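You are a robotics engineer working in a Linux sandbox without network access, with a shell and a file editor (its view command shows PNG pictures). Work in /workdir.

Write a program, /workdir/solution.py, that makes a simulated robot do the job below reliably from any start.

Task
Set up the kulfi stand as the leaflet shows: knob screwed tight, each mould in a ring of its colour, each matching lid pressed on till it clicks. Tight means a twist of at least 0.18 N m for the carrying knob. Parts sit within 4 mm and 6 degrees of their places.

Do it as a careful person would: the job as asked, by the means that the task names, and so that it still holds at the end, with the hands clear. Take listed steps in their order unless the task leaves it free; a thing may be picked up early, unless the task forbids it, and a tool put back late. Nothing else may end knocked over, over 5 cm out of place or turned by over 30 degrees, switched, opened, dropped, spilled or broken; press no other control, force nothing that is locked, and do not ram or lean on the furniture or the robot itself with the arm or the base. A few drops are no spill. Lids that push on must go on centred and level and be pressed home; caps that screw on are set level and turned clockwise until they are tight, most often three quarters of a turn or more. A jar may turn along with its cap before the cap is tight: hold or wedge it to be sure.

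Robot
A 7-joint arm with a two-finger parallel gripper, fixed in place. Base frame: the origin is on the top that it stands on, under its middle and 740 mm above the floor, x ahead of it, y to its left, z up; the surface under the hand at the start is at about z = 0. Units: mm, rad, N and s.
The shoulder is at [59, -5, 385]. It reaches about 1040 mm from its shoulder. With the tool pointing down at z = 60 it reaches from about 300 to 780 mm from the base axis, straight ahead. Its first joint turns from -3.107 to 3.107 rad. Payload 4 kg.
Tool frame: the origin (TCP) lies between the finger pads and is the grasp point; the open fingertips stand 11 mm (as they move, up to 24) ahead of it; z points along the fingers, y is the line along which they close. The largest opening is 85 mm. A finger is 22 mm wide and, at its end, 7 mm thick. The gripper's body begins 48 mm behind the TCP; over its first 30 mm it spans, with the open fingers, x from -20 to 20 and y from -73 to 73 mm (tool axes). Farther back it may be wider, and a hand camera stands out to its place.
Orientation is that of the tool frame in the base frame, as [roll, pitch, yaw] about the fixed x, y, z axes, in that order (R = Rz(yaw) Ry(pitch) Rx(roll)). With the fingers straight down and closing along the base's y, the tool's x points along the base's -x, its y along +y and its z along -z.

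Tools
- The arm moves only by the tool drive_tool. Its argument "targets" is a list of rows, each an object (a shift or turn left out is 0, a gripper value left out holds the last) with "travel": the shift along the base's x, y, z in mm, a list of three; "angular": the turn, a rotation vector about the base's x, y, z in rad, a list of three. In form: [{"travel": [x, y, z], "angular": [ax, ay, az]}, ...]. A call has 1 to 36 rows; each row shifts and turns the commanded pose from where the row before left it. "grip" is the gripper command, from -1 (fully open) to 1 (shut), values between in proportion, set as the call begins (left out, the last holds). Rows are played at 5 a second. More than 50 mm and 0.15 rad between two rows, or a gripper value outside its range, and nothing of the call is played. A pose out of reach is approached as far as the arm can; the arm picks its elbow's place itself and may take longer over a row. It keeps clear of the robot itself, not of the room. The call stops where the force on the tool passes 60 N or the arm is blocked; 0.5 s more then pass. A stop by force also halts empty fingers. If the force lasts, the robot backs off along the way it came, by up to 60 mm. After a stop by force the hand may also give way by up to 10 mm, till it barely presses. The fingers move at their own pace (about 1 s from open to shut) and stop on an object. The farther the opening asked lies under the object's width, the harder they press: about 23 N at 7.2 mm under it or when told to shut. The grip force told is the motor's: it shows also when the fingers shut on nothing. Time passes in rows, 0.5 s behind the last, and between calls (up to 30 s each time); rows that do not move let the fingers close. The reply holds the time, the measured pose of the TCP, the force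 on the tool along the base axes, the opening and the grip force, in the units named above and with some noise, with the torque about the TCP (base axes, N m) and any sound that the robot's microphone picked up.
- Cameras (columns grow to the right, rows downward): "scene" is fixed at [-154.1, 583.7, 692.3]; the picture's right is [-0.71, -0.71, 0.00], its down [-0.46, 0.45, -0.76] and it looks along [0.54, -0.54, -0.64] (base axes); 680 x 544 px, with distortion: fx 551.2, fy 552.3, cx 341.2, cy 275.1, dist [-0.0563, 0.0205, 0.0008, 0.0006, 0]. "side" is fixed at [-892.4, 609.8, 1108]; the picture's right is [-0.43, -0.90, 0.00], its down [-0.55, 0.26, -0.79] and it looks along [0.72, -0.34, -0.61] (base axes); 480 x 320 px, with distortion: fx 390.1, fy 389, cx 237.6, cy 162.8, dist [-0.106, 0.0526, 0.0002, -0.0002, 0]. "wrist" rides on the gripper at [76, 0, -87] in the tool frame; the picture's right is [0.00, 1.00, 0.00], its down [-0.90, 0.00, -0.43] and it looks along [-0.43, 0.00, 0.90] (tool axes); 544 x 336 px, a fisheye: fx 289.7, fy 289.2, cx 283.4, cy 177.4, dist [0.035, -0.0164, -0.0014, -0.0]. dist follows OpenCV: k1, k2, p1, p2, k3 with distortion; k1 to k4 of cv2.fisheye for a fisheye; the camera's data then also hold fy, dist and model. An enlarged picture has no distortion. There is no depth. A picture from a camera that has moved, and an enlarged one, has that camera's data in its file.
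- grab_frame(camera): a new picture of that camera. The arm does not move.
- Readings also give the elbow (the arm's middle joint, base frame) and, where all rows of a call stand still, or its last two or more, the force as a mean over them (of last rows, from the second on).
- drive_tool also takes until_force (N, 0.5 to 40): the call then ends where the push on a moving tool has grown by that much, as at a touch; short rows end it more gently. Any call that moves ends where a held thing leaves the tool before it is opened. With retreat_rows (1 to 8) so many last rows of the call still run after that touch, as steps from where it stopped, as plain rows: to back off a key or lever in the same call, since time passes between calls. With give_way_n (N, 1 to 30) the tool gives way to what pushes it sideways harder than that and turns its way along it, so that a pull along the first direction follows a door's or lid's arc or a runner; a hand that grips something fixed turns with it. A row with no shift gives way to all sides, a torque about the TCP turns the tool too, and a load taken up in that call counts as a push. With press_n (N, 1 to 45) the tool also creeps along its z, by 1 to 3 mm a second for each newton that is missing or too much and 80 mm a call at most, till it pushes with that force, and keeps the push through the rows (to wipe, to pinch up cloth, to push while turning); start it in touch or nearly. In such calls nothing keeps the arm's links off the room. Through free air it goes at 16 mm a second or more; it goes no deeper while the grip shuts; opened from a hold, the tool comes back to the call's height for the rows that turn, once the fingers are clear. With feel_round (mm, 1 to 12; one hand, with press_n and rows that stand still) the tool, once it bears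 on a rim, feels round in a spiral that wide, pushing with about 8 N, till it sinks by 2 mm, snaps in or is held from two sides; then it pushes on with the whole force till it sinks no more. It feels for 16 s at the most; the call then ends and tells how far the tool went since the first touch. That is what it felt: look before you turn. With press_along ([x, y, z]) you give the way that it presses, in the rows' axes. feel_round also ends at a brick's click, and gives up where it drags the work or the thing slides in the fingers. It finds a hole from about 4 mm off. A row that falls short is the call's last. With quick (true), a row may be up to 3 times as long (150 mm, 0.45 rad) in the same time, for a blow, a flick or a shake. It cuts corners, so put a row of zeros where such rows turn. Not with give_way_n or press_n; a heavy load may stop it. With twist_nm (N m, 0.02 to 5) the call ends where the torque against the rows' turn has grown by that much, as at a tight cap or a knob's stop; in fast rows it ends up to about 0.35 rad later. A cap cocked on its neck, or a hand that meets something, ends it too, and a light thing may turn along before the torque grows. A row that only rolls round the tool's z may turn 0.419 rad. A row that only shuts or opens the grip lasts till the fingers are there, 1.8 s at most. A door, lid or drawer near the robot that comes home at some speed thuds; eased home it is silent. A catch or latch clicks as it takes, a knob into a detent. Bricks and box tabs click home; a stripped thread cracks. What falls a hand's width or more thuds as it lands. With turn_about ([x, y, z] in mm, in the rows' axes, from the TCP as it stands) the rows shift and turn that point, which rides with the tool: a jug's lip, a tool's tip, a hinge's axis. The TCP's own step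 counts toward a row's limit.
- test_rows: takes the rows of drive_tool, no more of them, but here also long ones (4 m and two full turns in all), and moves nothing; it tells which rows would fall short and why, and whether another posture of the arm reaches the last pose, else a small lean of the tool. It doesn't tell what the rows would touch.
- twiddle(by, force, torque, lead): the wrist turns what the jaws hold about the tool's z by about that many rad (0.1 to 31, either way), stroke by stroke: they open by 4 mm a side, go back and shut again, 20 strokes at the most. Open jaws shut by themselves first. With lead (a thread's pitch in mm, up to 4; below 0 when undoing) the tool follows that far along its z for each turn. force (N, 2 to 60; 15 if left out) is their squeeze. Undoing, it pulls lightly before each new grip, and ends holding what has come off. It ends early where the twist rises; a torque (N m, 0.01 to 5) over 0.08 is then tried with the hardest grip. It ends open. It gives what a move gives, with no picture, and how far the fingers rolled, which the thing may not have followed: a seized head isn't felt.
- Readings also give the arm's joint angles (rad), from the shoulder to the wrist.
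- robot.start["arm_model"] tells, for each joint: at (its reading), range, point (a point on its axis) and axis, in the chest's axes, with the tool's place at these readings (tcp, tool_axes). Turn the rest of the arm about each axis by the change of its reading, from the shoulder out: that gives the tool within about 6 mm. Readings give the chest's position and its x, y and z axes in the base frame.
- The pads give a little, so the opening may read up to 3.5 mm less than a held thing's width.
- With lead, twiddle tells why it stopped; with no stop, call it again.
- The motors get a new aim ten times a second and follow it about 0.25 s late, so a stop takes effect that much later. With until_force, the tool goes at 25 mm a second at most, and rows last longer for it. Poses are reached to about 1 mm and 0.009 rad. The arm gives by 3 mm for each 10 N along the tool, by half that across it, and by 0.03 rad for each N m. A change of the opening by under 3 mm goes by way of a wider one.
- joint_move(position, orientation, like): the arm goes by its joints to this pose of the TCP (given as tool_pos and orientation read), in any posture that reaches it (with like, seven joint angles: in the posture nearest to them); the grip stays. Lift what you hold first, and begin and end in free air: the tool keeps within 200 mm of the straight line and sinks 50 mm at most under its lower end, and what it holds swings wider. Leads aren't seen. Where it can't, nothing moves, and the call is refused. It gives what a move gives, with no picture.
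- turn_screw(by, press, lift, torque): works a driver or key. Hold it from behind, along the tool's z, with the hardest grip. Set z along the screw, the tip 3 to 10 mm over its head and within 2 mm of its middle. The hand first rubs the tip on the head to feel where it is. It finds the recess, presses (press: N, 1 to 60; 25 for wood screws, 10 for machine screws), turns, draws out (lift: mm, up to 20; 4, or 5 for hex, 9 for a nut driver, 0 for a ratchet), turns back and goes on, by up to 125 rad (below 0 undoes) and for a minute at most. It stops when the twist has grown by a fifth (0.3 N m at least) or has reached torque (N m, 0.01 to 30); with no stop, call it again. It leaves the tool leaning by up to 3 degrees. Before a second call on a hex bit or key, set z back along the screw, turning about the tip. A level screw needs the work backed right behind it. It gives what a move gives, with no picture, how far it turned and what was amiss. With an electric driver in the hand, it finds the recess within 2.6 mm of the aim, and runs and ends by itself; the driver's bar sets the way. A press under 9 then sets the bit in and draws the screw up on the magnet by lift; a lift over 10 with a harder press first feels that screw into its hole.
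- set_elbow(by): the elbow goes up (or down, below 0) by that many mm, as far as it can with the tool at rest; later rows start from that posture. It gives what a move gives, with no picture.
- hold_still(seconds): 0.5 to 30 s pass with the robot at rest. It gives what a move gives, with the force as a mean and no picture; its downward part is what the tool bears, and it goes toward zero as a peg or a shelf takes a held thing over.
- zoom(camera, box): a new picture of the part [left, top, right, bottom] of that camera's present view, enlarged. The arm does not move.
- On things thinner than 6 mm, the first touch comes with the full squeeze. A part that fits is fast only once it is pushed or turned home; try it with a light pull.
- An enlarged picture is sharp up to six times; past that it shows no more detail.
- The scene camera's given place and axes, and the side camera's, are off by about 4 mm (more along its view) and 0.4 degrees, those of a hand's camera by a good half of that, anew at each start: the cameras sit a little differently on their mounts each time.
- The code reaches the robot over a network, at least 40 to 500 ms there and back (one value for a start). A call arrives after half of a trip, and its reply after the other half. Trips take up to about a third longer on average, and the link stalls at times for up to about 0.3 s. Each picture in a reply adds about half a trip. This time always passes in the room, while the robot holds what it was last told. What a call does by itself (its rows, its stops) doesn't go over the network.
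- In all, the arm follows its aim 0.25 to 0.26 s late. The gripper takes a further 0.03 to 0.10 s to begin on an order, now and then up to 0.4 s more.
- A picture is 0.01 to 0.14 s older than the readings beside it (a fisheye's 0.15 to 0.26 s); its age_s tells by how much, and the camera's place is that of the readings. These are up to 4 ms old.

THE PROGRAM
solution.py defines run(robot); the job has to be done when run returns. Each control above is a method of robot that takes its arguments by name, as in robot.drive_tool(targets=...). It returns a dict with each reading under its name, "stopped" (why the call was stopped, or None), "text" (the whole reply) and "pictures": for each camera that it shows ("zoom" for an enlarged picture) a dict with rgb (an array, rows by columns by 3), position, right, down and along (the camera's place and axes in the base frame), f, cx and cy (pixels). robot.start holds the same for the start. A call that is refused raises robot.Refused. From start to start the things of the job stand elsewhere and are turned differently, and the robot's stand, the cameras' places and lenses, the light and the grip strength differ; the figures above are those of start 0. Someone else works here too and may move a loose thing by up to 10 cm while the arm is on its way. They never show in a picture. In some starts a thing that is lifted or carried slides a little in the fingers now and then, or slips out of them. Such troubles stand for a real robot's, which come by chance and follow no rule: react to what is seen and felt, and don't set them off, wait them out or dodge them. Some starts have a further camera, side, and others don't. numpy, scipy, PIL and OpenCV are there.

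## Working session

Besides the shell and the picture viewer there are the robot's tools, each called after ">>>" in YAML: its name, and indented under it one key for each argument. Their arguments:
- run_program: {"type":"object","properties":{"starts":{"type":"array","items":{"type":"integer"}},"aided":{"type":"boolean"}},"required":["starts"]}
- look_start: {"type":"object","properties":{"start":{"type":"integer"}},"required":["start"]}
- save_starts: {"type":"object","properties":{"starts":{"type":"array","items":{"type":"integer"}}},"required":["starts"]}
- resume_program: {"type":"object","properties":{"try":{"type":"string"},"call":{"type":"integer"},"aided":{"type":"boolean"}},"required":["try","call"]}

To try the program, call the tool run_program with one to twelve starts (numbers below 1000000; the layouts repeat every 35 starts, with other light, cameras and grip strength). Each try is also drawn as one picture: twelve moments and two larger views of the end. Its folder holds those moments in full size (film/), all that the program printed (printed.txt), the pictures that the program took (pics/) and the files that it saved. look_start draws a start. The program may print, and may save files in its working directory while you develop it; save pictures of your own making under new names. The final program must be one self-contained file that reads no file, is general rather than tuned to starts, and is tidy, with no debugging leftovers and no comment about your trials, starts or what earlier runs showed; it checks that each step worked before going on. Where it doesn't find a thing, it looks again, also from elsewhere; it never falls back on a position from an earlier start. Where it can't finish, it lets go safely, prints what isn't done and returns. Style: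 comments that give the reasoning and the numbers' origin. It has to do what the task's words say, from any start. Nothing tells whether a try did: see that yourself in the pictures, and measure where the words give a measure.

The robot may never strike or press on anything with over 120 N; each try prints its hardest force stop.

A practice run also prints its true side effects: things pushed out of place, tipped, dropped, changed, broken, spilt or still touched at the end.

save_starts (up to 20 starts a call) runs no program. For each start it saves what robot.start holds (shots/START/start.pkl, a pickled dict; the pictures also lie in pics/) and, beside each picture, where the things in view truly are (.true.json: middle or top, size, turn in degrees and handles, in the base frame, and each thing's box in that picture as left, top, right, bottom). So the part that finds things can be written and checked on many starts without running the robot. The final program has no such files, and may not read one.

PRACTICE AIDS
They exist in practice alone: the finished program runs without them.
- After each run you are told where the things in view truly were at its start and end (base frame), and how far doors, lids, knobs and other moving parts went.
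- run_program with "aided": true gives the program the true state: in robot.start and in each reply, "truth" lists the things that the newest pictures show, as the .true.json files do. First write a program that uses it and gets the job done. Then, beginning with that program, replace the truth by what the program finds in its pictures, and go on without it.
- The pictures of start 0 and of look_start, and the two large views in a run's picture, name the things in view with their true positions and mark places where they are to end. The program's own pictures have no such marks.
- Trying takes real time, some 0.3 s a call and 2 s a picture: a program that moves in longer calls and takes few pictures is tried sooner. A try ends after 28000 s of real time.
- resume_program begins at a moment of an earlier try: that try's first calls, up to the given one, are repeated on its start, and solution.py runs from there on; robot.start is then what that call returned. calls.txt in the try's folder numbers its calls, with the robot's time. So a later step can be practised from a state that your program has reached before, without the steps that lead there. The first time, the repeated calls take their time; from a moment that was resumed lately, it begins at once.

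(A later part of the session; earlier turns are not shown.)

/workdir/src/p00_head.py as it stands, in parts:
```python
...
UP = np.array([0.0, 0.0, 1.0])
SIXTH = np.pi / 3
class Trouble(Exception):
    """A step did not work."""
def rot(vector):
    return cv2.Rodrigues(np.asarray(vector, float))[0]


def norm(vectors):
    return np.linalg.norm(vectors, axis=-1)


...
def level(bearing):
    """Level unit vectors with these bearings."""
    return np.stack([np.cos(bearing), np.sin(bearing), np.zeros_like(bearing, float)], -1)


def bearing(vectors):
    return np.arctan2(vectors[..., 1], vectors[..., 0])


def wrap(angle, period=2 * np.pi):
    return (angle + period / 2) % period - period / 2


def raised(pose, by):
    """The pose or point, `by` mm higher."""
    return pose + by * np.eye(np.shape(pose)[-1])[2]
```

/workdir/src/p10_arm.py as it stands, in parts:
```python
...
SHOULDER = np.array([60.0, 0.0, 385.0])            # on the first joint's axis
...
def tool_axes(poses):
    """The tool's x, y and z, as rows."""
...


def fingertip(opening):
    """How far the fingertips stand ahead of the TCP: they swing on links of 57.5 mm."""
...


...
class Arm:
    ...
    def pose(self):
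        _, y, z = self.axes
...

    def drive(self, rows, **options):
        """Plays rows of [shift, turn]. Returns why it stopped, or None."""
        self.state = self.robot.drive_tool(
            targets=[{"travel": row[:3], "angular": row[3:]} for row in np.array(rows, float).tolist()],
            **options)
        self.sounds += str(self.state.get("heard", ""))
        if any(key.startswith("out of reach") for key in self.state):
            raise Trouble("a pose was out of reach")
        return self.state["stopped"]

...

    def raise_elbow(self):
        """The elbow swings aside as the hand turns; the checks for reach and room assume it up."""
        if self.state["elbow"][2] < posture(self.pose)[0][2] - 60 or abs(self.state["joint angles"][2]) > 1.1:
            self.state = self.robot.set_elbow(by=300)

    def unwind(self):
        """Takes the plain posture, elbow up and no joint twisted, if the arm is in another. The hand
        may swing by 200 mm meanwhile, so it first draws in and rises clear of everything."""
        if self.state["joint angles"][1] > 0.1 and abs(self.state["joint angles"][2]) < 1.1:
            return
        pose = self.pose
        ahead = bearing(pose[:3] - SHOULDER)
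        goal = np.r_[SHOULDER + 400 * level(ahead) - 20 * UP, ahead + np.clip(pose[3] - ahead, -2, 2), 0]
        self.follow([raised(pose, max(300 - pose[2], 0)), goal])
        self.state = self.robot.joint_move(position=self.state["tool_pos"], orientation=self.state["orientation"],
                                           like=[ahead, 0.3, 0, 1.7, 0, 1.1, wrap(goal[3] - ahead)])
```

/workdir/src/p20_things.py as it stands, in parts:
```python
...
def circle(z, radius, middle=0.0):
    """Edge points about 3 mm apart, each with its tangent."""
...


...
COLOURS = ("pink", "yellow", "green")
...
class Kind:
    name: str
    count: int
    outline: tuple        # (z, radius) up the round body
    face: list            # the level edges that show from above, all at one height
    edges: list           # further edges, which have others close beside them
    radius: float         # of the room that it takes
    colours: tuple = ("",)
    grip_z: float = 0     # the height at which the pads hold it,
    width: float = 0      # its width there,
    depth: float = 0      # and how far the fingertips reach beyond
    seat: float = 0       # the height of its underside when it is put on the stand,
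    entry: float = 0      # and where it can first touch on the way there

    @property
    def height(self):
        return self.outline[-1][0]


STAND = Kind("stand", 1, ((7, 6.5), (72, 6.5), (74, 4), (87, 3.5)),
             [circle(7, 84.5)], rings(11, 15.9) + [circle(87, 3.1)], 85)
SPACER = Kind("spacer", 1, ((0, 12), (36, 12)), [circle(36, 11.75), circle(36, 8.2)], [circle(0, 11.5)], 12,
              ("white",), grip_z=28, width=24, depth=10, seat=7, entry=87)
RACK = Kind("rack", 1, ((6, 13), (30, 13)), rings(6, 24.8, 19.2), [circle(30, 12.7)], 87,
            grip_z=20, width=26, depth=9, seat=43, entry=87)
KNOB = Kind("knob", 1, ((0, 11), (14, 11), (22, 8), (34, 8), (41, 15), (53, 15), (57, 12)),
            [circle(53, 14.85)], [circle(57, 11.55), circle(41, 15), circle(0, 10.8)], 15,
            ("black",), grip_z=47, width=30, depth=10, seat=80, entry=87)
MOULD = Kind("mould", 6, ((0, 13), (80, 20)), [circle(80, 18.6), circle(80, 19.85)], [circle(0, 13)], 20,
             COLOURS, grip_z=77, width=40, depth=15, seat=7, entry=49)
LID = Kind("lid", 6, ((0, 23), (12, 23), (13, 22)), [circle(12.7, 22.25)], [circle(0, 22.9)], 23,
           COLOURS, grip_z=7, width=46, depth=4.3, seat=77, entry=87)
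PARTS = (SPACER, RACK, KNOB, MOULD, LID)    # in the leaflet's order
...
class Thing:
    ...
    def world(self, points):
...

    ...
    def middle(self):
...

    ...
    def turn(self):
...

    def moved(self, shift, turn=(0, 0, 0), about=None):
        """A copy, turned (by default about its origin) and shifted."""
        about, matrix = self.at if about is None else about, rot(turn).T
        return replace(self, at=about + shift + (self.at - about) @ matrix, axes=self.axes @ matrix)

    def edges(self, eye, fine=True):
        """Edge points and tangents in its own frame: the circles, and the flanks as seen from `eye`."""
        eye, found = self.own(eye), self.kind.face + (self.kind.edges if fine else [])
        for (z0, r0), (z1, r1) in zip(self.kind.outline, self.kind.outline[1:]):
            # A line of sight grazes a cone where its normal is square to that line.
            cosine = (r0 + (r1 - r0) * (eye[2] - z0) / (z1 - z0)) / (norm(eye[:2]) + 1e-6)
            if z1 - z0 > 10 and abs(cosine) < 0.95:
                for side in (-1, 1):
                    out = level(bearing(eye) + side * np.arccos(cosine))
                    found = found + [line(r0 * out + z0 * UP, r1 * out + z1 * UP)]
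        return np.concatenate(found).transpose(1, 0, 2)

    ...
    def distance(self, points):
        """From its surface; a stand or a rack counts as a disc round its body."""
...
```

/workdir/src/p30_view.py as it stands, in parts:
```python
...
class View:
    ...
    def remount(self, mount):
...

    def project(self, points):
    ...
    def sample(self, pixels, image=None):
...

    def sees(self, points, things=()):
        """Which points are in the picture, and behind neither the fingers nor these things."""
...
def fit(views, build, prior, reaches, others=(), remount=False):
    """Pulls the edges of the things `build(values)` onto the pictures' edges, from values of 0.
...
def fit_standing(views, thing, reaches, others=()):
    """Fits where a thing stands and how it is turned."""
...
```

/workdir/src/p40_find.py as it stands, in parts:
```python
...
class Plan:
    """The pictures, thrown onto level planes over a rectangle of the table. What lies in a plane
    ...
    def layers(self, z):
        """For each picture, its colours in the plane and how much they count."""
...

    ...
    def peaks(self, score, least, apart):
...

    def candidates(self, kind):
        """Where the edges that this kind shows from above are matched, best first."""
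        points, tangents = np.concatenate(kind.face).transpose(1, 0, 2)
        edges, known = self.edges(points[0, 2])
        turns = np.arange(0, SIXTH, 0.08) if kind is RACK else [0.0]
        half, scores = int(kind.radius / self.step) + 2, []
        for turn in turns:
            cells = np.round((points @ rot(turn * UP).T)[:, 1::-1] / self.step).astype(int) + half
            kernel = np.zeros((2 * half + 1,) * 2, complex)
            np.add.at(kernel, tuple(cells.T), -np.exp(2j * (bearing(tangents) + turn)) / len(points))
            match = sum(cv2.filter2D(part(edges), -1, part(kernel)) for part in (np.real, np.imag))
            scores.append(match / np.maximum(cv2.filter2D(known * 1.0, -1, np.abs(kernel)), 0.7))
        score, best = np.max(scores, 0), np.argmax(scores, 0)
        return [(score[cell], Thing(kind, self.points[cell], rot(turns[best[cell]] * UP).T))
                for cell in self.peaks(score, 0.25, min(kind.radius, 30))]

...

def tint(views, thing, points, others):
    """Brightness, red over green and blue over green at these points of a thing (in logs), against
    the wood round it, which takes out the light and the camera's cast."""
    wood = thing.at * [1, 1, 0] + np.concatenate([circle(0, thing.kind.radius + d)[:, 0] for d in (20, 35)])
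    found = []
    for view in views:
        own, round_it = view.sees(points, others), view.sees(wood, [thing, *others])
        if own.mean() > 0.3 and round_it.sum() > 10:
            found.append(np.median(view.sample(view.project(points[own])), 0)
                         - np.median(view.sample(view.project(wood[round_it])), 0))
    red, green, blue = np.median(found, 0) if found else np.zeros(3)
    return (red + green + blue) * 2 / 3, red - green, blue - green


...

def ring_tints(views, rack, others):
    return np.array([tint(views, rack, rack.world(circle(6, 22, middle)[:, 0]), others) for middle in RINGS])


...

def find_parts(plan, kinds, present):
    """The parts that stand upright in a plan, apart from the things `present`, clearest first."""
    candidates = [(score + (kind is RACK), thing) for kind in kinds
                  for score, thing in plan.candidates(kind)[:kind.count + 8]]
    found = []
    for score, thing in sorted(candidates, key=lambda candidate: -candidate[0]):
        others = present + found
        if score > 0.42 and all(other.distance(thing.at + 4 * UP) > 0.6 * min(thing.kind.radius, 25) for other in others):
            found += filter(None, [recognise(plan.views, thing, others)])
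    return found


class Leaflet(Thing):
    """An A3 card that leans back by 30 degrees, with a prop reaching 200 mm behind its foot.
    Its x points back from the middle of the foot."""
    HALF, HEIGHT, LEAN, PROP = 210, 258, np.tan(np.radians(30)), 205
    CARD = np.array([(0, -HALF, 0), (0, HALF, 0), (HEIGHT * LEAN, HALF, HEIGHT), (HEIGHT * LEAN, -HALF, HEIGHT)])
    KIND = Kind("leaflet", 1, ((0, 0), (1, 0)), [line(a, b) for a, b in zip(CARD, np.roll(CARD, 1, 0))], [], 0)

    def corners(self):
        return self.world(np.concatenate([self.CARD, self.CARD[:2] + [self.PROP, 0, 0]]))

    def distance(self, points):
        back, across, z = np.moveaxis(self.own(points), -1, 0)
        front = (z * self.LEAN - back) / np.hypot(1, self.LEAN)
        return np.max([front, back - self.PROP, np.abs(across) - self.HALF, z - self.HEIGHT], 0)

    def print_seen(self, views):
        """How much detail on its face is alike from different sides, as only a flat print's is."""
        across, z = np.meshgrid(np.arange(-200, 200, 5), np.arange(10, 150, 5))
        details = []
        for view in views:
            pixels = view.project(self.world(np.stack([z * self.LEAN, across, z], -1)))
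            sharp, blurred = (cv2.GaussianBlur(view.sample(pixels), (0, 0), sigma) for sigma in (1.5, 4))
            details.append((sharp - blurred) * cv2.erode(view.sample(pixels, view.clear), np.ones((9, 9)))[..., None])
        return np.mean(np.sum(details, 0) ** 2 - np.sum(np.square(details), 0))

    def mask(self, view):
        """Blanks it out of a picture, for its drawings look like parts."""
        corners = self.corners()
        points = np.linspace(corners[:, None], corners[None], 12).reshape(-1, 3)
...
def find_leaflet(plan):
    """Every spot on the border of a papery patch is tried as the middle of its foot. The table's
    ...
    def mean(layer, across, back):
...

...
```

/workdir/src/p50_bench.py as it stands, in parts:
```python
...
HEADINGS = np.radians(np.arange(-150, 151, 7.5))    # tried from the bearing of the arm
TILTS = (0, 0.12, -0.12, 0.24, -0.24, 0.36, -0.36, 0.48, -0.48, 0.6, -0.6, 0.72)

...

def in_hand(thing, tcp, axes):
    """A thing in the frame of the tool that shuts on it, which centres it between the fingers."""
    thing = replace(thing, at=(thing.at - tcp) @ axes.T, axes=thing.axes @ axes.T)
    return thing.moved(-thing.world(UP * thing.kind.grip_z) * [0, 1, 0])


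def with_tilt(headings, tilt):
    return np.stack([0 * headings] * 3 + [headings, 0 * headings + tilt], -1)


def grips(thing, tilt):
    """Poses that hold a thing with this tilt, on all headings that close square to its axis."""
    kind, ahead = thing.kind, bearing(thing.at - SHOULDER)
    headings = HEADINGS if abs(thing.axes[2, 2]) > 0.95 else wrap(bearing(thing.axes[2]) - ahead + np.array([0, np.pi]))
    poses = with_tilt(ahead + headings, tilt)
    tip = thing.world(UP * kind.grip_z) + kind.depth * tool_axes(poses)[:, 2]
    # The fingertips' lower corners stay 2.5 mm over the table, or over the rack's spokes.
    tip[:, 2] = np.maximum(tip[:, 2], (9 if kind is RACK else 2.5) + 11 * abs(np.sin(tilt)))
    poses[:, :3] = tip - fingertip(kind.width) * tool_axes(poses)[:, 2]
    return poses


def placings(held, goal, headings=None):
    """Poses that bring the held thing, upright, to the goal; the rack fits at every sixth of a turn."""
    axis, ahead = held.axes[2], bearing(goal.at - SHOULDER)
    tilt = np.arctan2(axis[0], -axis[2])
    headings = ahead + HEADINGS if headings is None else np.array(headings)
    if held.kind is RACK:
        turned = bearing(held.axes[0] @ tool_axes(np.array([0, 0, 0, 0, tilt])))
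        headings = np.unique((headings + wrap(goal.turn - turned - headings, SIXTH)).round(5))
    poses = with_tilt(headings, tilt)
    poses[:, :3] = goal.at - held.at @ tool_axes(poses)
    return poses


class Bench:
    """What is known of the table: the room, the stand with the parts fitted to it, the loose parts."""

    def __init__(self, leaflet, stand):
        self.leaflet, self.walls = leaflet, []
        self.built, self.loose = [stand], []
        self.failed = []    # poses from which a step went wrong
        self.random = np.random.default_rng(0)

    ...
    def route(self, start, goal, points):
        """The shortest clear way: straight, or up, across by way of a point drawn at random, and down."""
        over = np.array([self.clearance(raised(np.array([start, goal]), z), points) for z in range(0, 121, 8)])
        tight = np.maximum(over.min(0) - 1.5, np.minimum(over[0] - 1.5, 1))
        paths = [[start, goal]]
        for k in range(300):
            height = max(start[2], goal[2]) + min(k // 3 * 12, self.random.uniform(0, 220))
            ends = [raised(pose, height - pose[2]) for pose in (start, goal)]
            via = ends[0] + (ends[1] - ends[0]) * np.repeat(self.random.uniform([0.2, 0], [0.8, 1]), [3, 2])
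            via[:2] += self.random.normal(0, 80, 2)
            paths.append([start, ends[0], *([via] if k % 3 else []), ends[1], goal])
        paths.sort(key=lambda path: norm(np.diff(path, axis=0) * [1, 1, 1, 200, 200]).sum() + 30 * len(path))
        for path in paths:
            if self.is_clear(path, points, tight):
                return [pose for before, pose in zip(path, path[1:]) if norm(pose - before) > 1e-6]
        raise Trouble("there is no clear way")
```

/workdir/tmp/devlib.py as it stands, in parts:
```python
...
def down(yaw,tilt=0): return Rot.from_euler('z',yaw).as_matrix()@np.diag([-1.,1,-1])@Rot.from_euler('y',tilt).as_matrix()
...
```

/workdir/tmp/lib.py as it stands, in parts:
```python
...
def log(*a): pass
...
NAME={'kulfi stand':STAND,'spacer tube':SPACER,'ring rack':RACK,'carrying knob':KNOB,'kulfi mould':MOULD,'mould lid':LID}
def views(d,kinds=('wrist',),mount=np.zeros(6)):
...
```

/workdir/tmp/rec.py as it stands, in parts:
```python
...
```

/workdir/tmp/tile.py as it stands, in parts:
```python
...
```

```bash
cd /workdir; cat > tmp/a3.py <<'E'
from lib import *
import lib,re
rows=[]
def lg(*a):
    if 'recognise' in str(a[0]): rows.append(a[1:])
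lib.log=lg
for d in sys.argv[1:]:
    V,T=views(d)
    m=re.search(r'calibrate \[(.*?)\] \[(.*?)\] (0\.[789]|1)',open(f'/workdir/runs/{d}/log.txt').read())
    mount=np.r_[np.array(m[1].split(),float)[3:],np.array(m[2].split(),float)/1000]
    V=V[:12]
    room=Plan(V[:9],(-400,-1000),(1200,1000),4)
    L=find_leaflet(room)
    for v in V: L.mask(v); v.remount(mount)
    st=[t for t in T if t['name']=='kulfi stand'][0]
    stand=Thing(STAND,np.r_[st['centre'][:2],0])
    rows.clear()
    F=find_parts(Plan(V,(-200,-800),(1050,800),2),PARTS,[stand])
    tr=[]
    for r in rows:
        t=r[0]
        if t not in F: continue
        e=min(norm(np.array(q['centre'])-t.middle) for q in T if NAME[q['name']] is t.kind)
        if e>12: print(d,'FALSE',t,t.at,r[2],r[3],r[4],'dist',int(norm(t.at-stand.at)))
        else: tr.append((float(r[2]),r[4],t.kind.name,int(e),int(norm(t.at-stand.at))))
    print(d,len(tr),sorted(tr)[:3],[x for x in tr if x[1]<3],max(x[4] for x in tr))
E
cd tmp; python3 a3.py 017_start{2,8,14} 020_start{0,10,13,16,22,3,32,8}
```

```text
017_start2 FALSE pink mould [159.42 390.4    0.  ] 0.43 [-0.63  0.52  0.19] 1 dist 518
017_start2 14 [(0.49, 3, 'mould', 1, 156), (0.51, 2, 'mould', 2, 432), (0.54, 3, 'lid', 3, 323)] [(0.51, 2, 'mould', 2, 432), (0.65, 2, 'mould', 0, 396)] 432
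017_start8 FALSE yellow lid [ 23.9 526.2   0. ] 0.47 [-0.57  0.23 -0.11] 1 dist 685
017_start8 FALSE yellow lid [ 37.26 584.38   0.  ] 0.37 [-0.47  0.23 -0.19] 1 dist 728
017_start8 FALSE yellow mould [ 94.17 528.35   0.  ] 0.35 [-0.54  0.23 -0.2 ] 1 dist 652
017_start8 14 [(0.52, 3, 'lid', 2, 322), (0.53, 3, 'mould', 0, 142), (0.54, 3, 'mould', 2, 152)] [] 412
017_start14 FALSE yellow lid [115.56 598.99   0.  ] 0.41 [-0.45  0.25 -0.19] 1 dist 713
017_start14 FALSE yellow mould [166.72 532.55   0.  ] 0.52 [-0.54  0.24 -0.21] 1 dist 630
017_start14 14 [(0.63, 3, 'mould', 0, 144), (0.65, 3, 'spacer', 0, 204), (0.67, 3, 'mould', 0, 312)] [] 390
020_start0 FALSE white spacer [ 72.62 350.09   0.  ] 0.41 [ 0.03 -0.02  0.16] 1 dist 411
020_start0 FALSE pink mould [ 91.36 473.28   0.  ] 0.44 [-0.51  0.52  0.21] 1 dist 496
020_start0 14 [(0.46, 2, 'mould', 1, 384), (0.49, 3, 'mould', 0, 384), (0.5, 3, 'lid', 1, 177)] [(0.46, 2, 'mould', 1, 384)] 384
020_start10 14 [(0.48, 3, 'mould', 1, 446), (0.58, 3, 'mould', 0, 252), (0.59, 3, 'mould', 0, 324)] [] 446
020_start13 14 [(0.37, 3, 'mould', 2, 230), (0.39, 3, 'mould', 1, 193), (0.41, 2, 'mould', 0, 465)] [(0.41, 2, 'mould', 0, 465)] 465
020_start16 FALSE black knob [107.2  670.85   0.  ] 0.38 [-0.3  -0.06  0.17] 1 dist 797
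020_start16 14 [(0.51, 3, 'mould', 1, 210), (0.6, 3, 'mould', 0, 155), (0.61, 3, 'mould', 1, 254)] [] 366
020_start22 FALSE yellow lid [159.09 569.54   0.  ] 0.51 [-0.47  0.24 -0.17] 1 dist 738
020_start22 FALSE white spacer [132.21 260.71   0.  ] 0.45 [ 0.03 -0.04  0.12] 2 dist 506
020_start22 FALSE pink mould [196.34 334.14   0.  ] 0.50 [-0.66  0.66  0.1 ] 1 dist 518
020_start22 FALSE yellow mould [ 95.75 275.49   0.  ] 0.47 [-0.57  0.34 -0.39] 1 dist 543
020_start22 FALSE yellow mould [204.51 497.2    0.  ] 0.49 [-0.51  0.24 -0.18] 1 dist 653
020_start22 13 [(0.58, 3, 'lid', 1, 233), (0.61, 2, 'mould', 3, 421), (0.61, 3, 'mould', 1, 168)] [(0.65, 2, 'mould', 1, 289), (0.61, 2, 'mould', 3, 421)] 421
020_start3 FALSE yellow lid [-78.41 398.2    0.  ] 0.64 [-0.97  0.17 -0.25] 1 dist 657
020_start3 FALSE yellow lid [-31.57 356.07   0.  ] 0.60 [ 0.39  0.25 -0.83] 1 dist 595
020_start3 FALSE black knob [152.2  263.83   0.  ] 0.41 [-0.56 -0.33  0.48] 1 dist 419
020_start3 FALSE black knob [155.28 307.46   0.  ] 0.39 [-0.49 -0.4   0.54] 1 dist 457
020_start3 FALSE pink mould [115.96 322.     0.  ] 0.52 [-0.77  0.81  0.12] 1 dist 487
020_start3 FALSE pink mould [122.41 294.97   0.  ] 0.37 [-1.1   0.73  0.02] 1 dist 460
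020_start3 FALSE pink mould [134.87 392.58   0.  ] 0.45 [-0.62  0.66  0.14] 1 dist 544
020_start3 FALSE yellow mould [121.59 488.01   0.  ] 0.50 [-0.74  0.22 -0.09] 1 dist 638
020_start3 14 [(0.61, 3, 'mould', 2, 373), (0.62, 3, 'mould', 1, 189), (0.62, 3, 'mould', 1, 239)] [] 419
020_start32 14 [(0.54, 3, 'mould', 0, 218), (0.54, 3, 'mould', 1, 219), (0.62, 3, 'mould', 1, 326)] [] 488
020_start8 FALSE yellow lid [ 25.77 526.93   0.  ] 0.37 [-0.56  0.2  -0.08] 1 dist 685
020_start8 FALSE yellow lid [ 35.21 581.53   0.  ] 0.36 [-0.52  0.27 -0.19] 1 dist 727
020_start8 FALSE yellow mould [ 93.84 528.75   0.  ] 0.36 [-0.53  0.24 -0.19] 1 dist 652
020_start8 FALSE black knob [ 42.77 674.48   0.  ] 0.40 [-0.28  0.01  0.14] 1 dist 806
020_start8 FALSE pink mould [102.69 377.47   0.  ] 0.39 [-0.83  0.56  0.06] 1 dist 518
020_start8 14 [(0.52, 3, 'mould', 0, 224), (0.53, 3, 'mould', 1, 153), (0.55, 3, 'mould', 0, 142)] [] 412
```

```bash
cd /workdir; cp -r src tmp/src_v1; python3 - <<'E'
def edit(f,*pairs):
    s=open(f).read()
    for a,b in pairs:
        assert s.count(a)==1,(f,a,s.count(a))
        s=s.replace(a,b)
    open(f,'w').write(s)

s=open('src/p10_arm.py').read()
a=s.index('    def unwind(self):')
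s=s[:a]+'''    @property
    def twisted(self):
        """Whether the shoulder or the wrist has flipped over, which leaves little room to turn."""
        joints = self.state["joint angles"]
        return abs(joints[2]) > 1.1 or (abs(joints[4]) > 1.6 and joints[5] < -0.2)
'''
open('src/p10_arm.py','w').write(s)
edit('src/p10_arm.py',('''        if any(key.startswith("out of reach") for key in self.state):
            raise Trouble("a pose was out of reach")
''','''        for key in self.state:
            if key.startswith("out of reach") or "leant on" in key:
                raise Trouble(key)
'''),
('''    def raise_elbow(self):
''','''    def raise_elbow(self):
'''))

edit('src/p20_things.py',
('''        return self.outline[-1][0]
''','''        return self.outline[-1][0]

    @property
    def lying(self):
        """How far its axis leans when it lies on its foot's edge and its widest part."""
        z, radius = max(self.outline, key=lambda point: point[1])
        return np.pi / 2 - np.arctan2(radius - self.outline[0][1], z)
'''),
("[circle(0, 22.9)], 23,","[circle(0, 22.9), circle(0, 20.4)], 23,"),
('''    def moved(self, shift''','''    @property
    def lowest(self):
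        z, radius = np.transpose(self.kind.outline)
        return self.at[2] + np.min(z * self.axes[2, 2] - radius * norm(self.axes[2, :2]))

    @property
    def standing(self):
        """Whether it is upright on the table."""
        return self.axes[2, 2] > 0.99 and abs(self.at[2]) < 3.5

    def leaning(self, lean, toward, middle):
        """A copy with its middle there and its top leaning toward this bearing."""
        axes = rot(lean * level(toward + np.pi / 2)).T
        return replace(self, at=middle - axes[2] * self.kind.height / 2, axes=axes)

    def moved(self, shift'''),
('''        eye, found = self.own(eye), self.kind.face + (self.kind.edges if fine else [])
''','''        eye, found = self.own(eye), self.kind.face + (self.kind.edges if fine or self.axes[2, 2] < 0.9 else [])
'''))

s=open('src/p30_view.py').read()
s+='''

def fit_free(views, thing, reaches, others=()):
    """Fits a thing that may lie anyhow."""
    def build(v):
        return [thing.moved(v[:3], v[3:], thing.middle)]
    values, share = fit(views, build, [reaches[0]] * 3 + [0.25] * 3, reaches, others)
    return build(values)[0], share
'''
open('src/p30_view.py','w').write(s)

s=open('src/p40_find.py').read()
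a=s.index('def tint('); b=s.index('def ring_tints')
s=s[:a]+'''def tone(colours):
    """Brightness, red over green and blue over green, of colours as a View holds them."""
    red, green, blue = np.moveaxis(colours, -1, 0)
    return (red + green + blue) * 2 / 3, red - green, blue - green


def tint(views, thing, points, others):
    """The tone at these points of a thing, against the wood round it, which takes out the light
    and the camera's cast."""
    wood = thing.at * [1, 1, 0] + np.concatenate([circle(0, thing.kind.radius + d)[:, 0] for d in (20, 35)])
    found = []
    for view in views:
        own, round_it = view.sees(points, others), view.sees(wood, [thing, *others])
        if own.mean() > 0.3 and round_it.sum() > 10:
            found.append(np.median(view.sample(view.project(points[own])), 0)
                         - np.median(view.sample(view.project(wood[round_it])), 0))
    return tone(np.median(found, 0) if found else np.zeros(3))


def colour_name(bright, red, blue):
    """By the hue. Against wood, pink lies at about 40 degrees, yellow at -80, green at -140, and
    black and white, which are only less brown, at 120."""
    hue = np.degrees(np.arctan2(blue, red))
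    grey = (80 < hue) & (hue < 165)
    return np.select([np.hypot(red, blue) < np.where(grey, 0.08, 0.2), grey & (bright < -0.25), grey,
                      np.abs(hue - 30) <= 50, np.abs(hue + 65) <= 45],
                     ["", "black", "white", "pink", "yellow"], "green")


def recognise(views, thing, others):
    """Fits the thing to the nearest pictures. Returns it, and how well its edges and colour bear it out."""
    kind, top = thing.kind, thing.world(thing.kind.face[0][:, 0])
    views = sorted((view for view in views if view.sees(top, others).mean() > 0.5),
                   key=lambda view: norm(view.eye - thing.at))[:3]
    thing, share = fit_standing(views, thing, (4, 2.5, 1.5, 1.2), others)
    if share < 0.3:
        return thing, 0
    if kind is RACK:
        right = set(colour_name(*ring_tints(views, thing, others).T)) >= set(COLOURS)
    else:
        # The top's colour is read inside its rim; there a mould is dark, and a lid is not.
        patch = circle(kind.height, 10 if kind is SPACER else 0.55 * kind.radius)[:, 0]
        bright, *hue = tint(views, thing, thing.world(patch), others)
        thing.colour = str(colour_name(bright, *hue))
        right = thing.colour in kind.colours and (kind is not MOULD or bright < -0.4)
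        log('     recognise', thing, thing.at, '%.2f' % share, np.r_[bright, hue], len(views))  # dev
    return thing, right * share * len(views)


'''+s[b:]
a=s.index('def find_parts'); b=s.index('class Leaflet')
s=s[:a]+'''def find_parts(plan, kinds, present):
    """The parts that stand upright in a plan, apart from the things `present`, surest first."""
    candidates = [(score + (kind is RACK), thing) for kind in kinds for score, thing in plan.candidates(kind)[:30]]
    found = {}
    for score, thing in sorted(candidates, key=lambda candidate: -candidate[0]):
        others, room = [*present, *found], 0.6 * min(thing.kind.radius, 25)
        if score > 0.42 and all(other.distance(thing.at + 4 * UP) > room for other in others):
            thing, support = recognise(plan.views, thing, others)
            if support:
                found[thing] = support
    return sorted(found, key=found.get, reverse=True)


def lies(part, middle):
    """The ways in which a part can come to rest: upright, on its side and, unless both ends
    are alike, on its head."""
    ways = [(0, 0)] + [(part.kind.lying, k * np.pi / 6) for k in range(12)] + [(np.pi, 0)] * (part.kind is not SPACER)
    return [replace(part, at=middle - UP * RACK.height / 2)] if part.kind is RACK else \\
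        [part.leaning(lean, toward, middle) for lean, toward in ways]


def best_guess(views, guesses, others):
    """Fits each guess. The best has the most edge points found, less half of those missed.
    Returns it and the share found."""
    def rank(fitted):
        thing, share = fitted
        if any(other.distance(thing.middle) < -3 and other.kind is not RACK for other in others):
            return -np.inf
        return (1.5 * share - 0.5) * sum(view.sees(thing.world(thing.edges(view.eye)[0]), [thing, *others]).sum()
                                         for view in views)

    rough = sorted((fit_free(views, guess, (9, 5, 3), others) for guess in guesses), key=rank, reverse=True)
    fine = [fit_free(views, thing, (3, 1.5, 1), others) for thing, _ in rough[:5]]
    log('     guesses', [(t.middle.round(), t.axes[2].round(1), round(float(s), 2), round(float(rank((t, s))))) for t, s in fine])  # dev
    return max([fitted for fitted in fine if rank(fitted) > 0], key=rank, default=(None, 0))


def find_strayed(plan, part, others):
    """Finds a part that may lie anyhow, on the table or on the stand, by patches of its colour.
    Returns it and the share of its edges found."""
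    levels = (0, 43, 85)    # the table, the rack, the moulds
    if part.kind is RACK:
        guesses = [guess for z in levels for _, guess in plan.candidates(RACK, z)[:2]]
        return best_guess(plan.views, guesses, others)
    stains = []
    for view, (image, weight) in zip(plan.views, plan.layers(0)):
        wood = np.median(image[weight >= 0.2 * weight.max()], 0)
        stains.append((colour_name(*tone(view.image - wood)) == part.colour) * view.clear.astype(np.float32))

    def stained(points):
        """The share of the pictures that have its colour there; one alone counts for little."""
        pixels = [view.project(points) for view in plan.views]
        return (sum(view.sample(p, stain) for view, p, stain in zip(plan.views, pixels, stains))
                / np.maximum(sum(view.sample(p, view.clear) for view, p in zip(plan.views, pixels)), 2))

    guesses = []
    for z in levels:
        points = raised(plan.points, z + 15)
        score = cv2.GaussianBlur(stained(points), (0, 0), 8 / plan.step)
        spots = [points[cell] for cell in plan.peaks(score, 0.25, 15)]
        spots = [spot for spot in spots if all(t.distance(spot) > 5 for t in others if t.colour == part.colour)]
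        guesses += [guess.moved(max(-guess.lowest, 0) * UP) for spot in spots[:8] for guess in lies(part, spot)]
    body = np.concatenate([circle(z, 0.7 * np.interp(z, *np.transpose(part.kind.outline)))[::3, 0]
                           for z in np.linspace(2, part.kind.height - 2, 6)])
    guesses = sorted(guesses, key=lambda guess: -stained(guess.world(body)).mean())[:24]
    log('     stained', [(g.middle.round(), round(float(stained(g.world(body)).mean()), 2)) for g in guesses[::4]])  # dev
    views = sorted(plan.views, key=lambda view: norm(view.eye - guesses[0].at))[:4] if guesses else []
    return best_guess(views, guesses, others)


'''+s[b:]
open('src/p40_find.py','w').write(s)
edit('src/p40_find.py',
('''    def candidates(self, kind):
        """Where the edges that this kind shows from above are matched, best first."""''','''    def candidates(self, kind, z=0):
        """Where the edges that this kind shows from above, when it stands at height z, are matched, best first."""'''),
("self.edges(points[0, 2])","self.edges(z + points[0, 2])"),
("Thing(kind, self.points[cell], rot","Thing(kind, raised(self.points[cell], z), rot"))

s=open('src/p50_bench.py').read()
a=s.index('def in_hand'); b=s.index('class Bench')
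s=s[:a]+'''def in_hand(thing, tcp, axes):
    """A thing in the frame of the tool that shuts on it, which squares and centres it between the fingers."""
    thing = replace(thing, at=(thing.at - tcp) @ axes.T, axes=thing.axes @ axes.T)
    gripped = thing.world(UP * thing.kind.grip_z)
    return thing.moved(-gripped * [0, 1, 0], np.cross(thing.axes[2], thing.axes[2] * [1, 0, 1]), gripped)


def upright_tilt(axis):
    """The hand's tilt at which a thing with this axis, in the tool frame, is upright."""
    return np.arctan2(axis[..., 0], -axis[..., 2])


def with_tilt(headings, tilt):
    return np.stack([0 * headings] * 3 + [headings, 0 * headings + tilt], -1)


def grips(thing, tilt):
    """Poses that hold a thing with this tilt and close square to its axis. If it leans, the hand
    leans the same way, so that less tilt is needed to bring it upright."""
    kind, ahead = thing.kind, bearing(thing.at - SHOULDER)
    poses = with_tilt(ahead + np.r_[HEADINGS, wrap(bearing(thing.axes[2]) - ahead + np.array([0, np.pi]))], tilt)
    axis = tool_axes(poses) @ thing.axes[2]
    square, needed = np.abs(axis[:, 1]) < 0.1, np.abs(upright_tilt(axis))
    poses = poses[square & (needed < needed[square].min() + 0.3)]
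    tip = thing.world(UP * kind.grip_z) + kind.depth * tool_axes(poses)[:, 2]
    # The fingertips' lower corners stay 2.5 mm over the table, or over the rack's spokes.
    tip[:, 2] = np.maximum(tip[:, 2], (thing.at[2] + 9 if kind is RACK else 2.5) + 11 * abs(np.sin(tilt)))
    poses[:, :3] = tip - fingertip(kind.width) * tool_axes(poses)[:, 2]
    return poses


def placings(held, goal, headings=None, lean=0):
    """Poses that bring the held thing to the goal's place, upright or else leaning toward the hand's
    camera; the rack fits at every sixth of a turn."""
    tilt, ahead = upright_tilt(held.axes[2]) - lean, bearing(goal.at - SHOULDER)
    headings = ahead + HEADINGS if headings is None else np.array(headings)
    if held.kind is RACK:
        turned = bearing(held.axes[0] @ tool_axes(np.array([0, 0, 0, 0, tilt])))
        headings = np.unique((headings + wrap(goal.turn - turned - headings, SIXTH)).round(5))
    poses = with_tilt(headings, tilt)
    poses[:, :3] = goal.at - held.at @ tool_axes(poses)
    return poses


def carried(held, tcp, axes):
    """A held thing in the base frame."""
    return replace(held, at=tcp + held.at @ axes, axes=held.axes @ axes)


'''+s[b:]
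open('src/p50_bench.py','w').write(s)
edit('src/p50_bench.py',
("TILTS = (0, 0.12, -0.12, 0.24, -0.24, 0.36, -0.36, 0.48, -0.48, 0.6, -0.6, 0.72)","TILTS = sorted(0.12 * np.arange(-6, 10), key=abs)    # beyond these, camera or plug meet the table"),
('''        """The shortest clear way: straight, or up, across by way of a point drawn at random, and down."""''',
 '''        """The shortest clear way: straight, or up, across and down. Some of the ways tried go round
        by a point drawn at random, and some first step aside, as from under the robot's base plate."""'''),
('''        for k in range(300):
            height = max(start[2], goal[2]) + min(k // 3 * 12, self.random.uniform(0, 220))
            ends = [raised(pose, height - pose[2]) for pose in (start, goal)]
''','''        for k in range(480):
            height = max(start[2], goal[2]) + min(k // 4 * 12, self.random.uniform(0, 220))
            aside = [start + np.r_[self.random.normal(0, 55, 2), 0, 0, 0]] if k % 4 == 3 else []
            ends = [raised(pose, height - pose[2]) for pose in (*(aside or [start]), goal)]
'''),
("paths.append([start, ends[0], *([via] if k % 3 else []), ends[1], goal])","paths.append([start, *aside, ends[0], *([via] if k % 4 in (1, 2) else []), ends[1], goal])"),
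)
E
```

```text
(no output)
```

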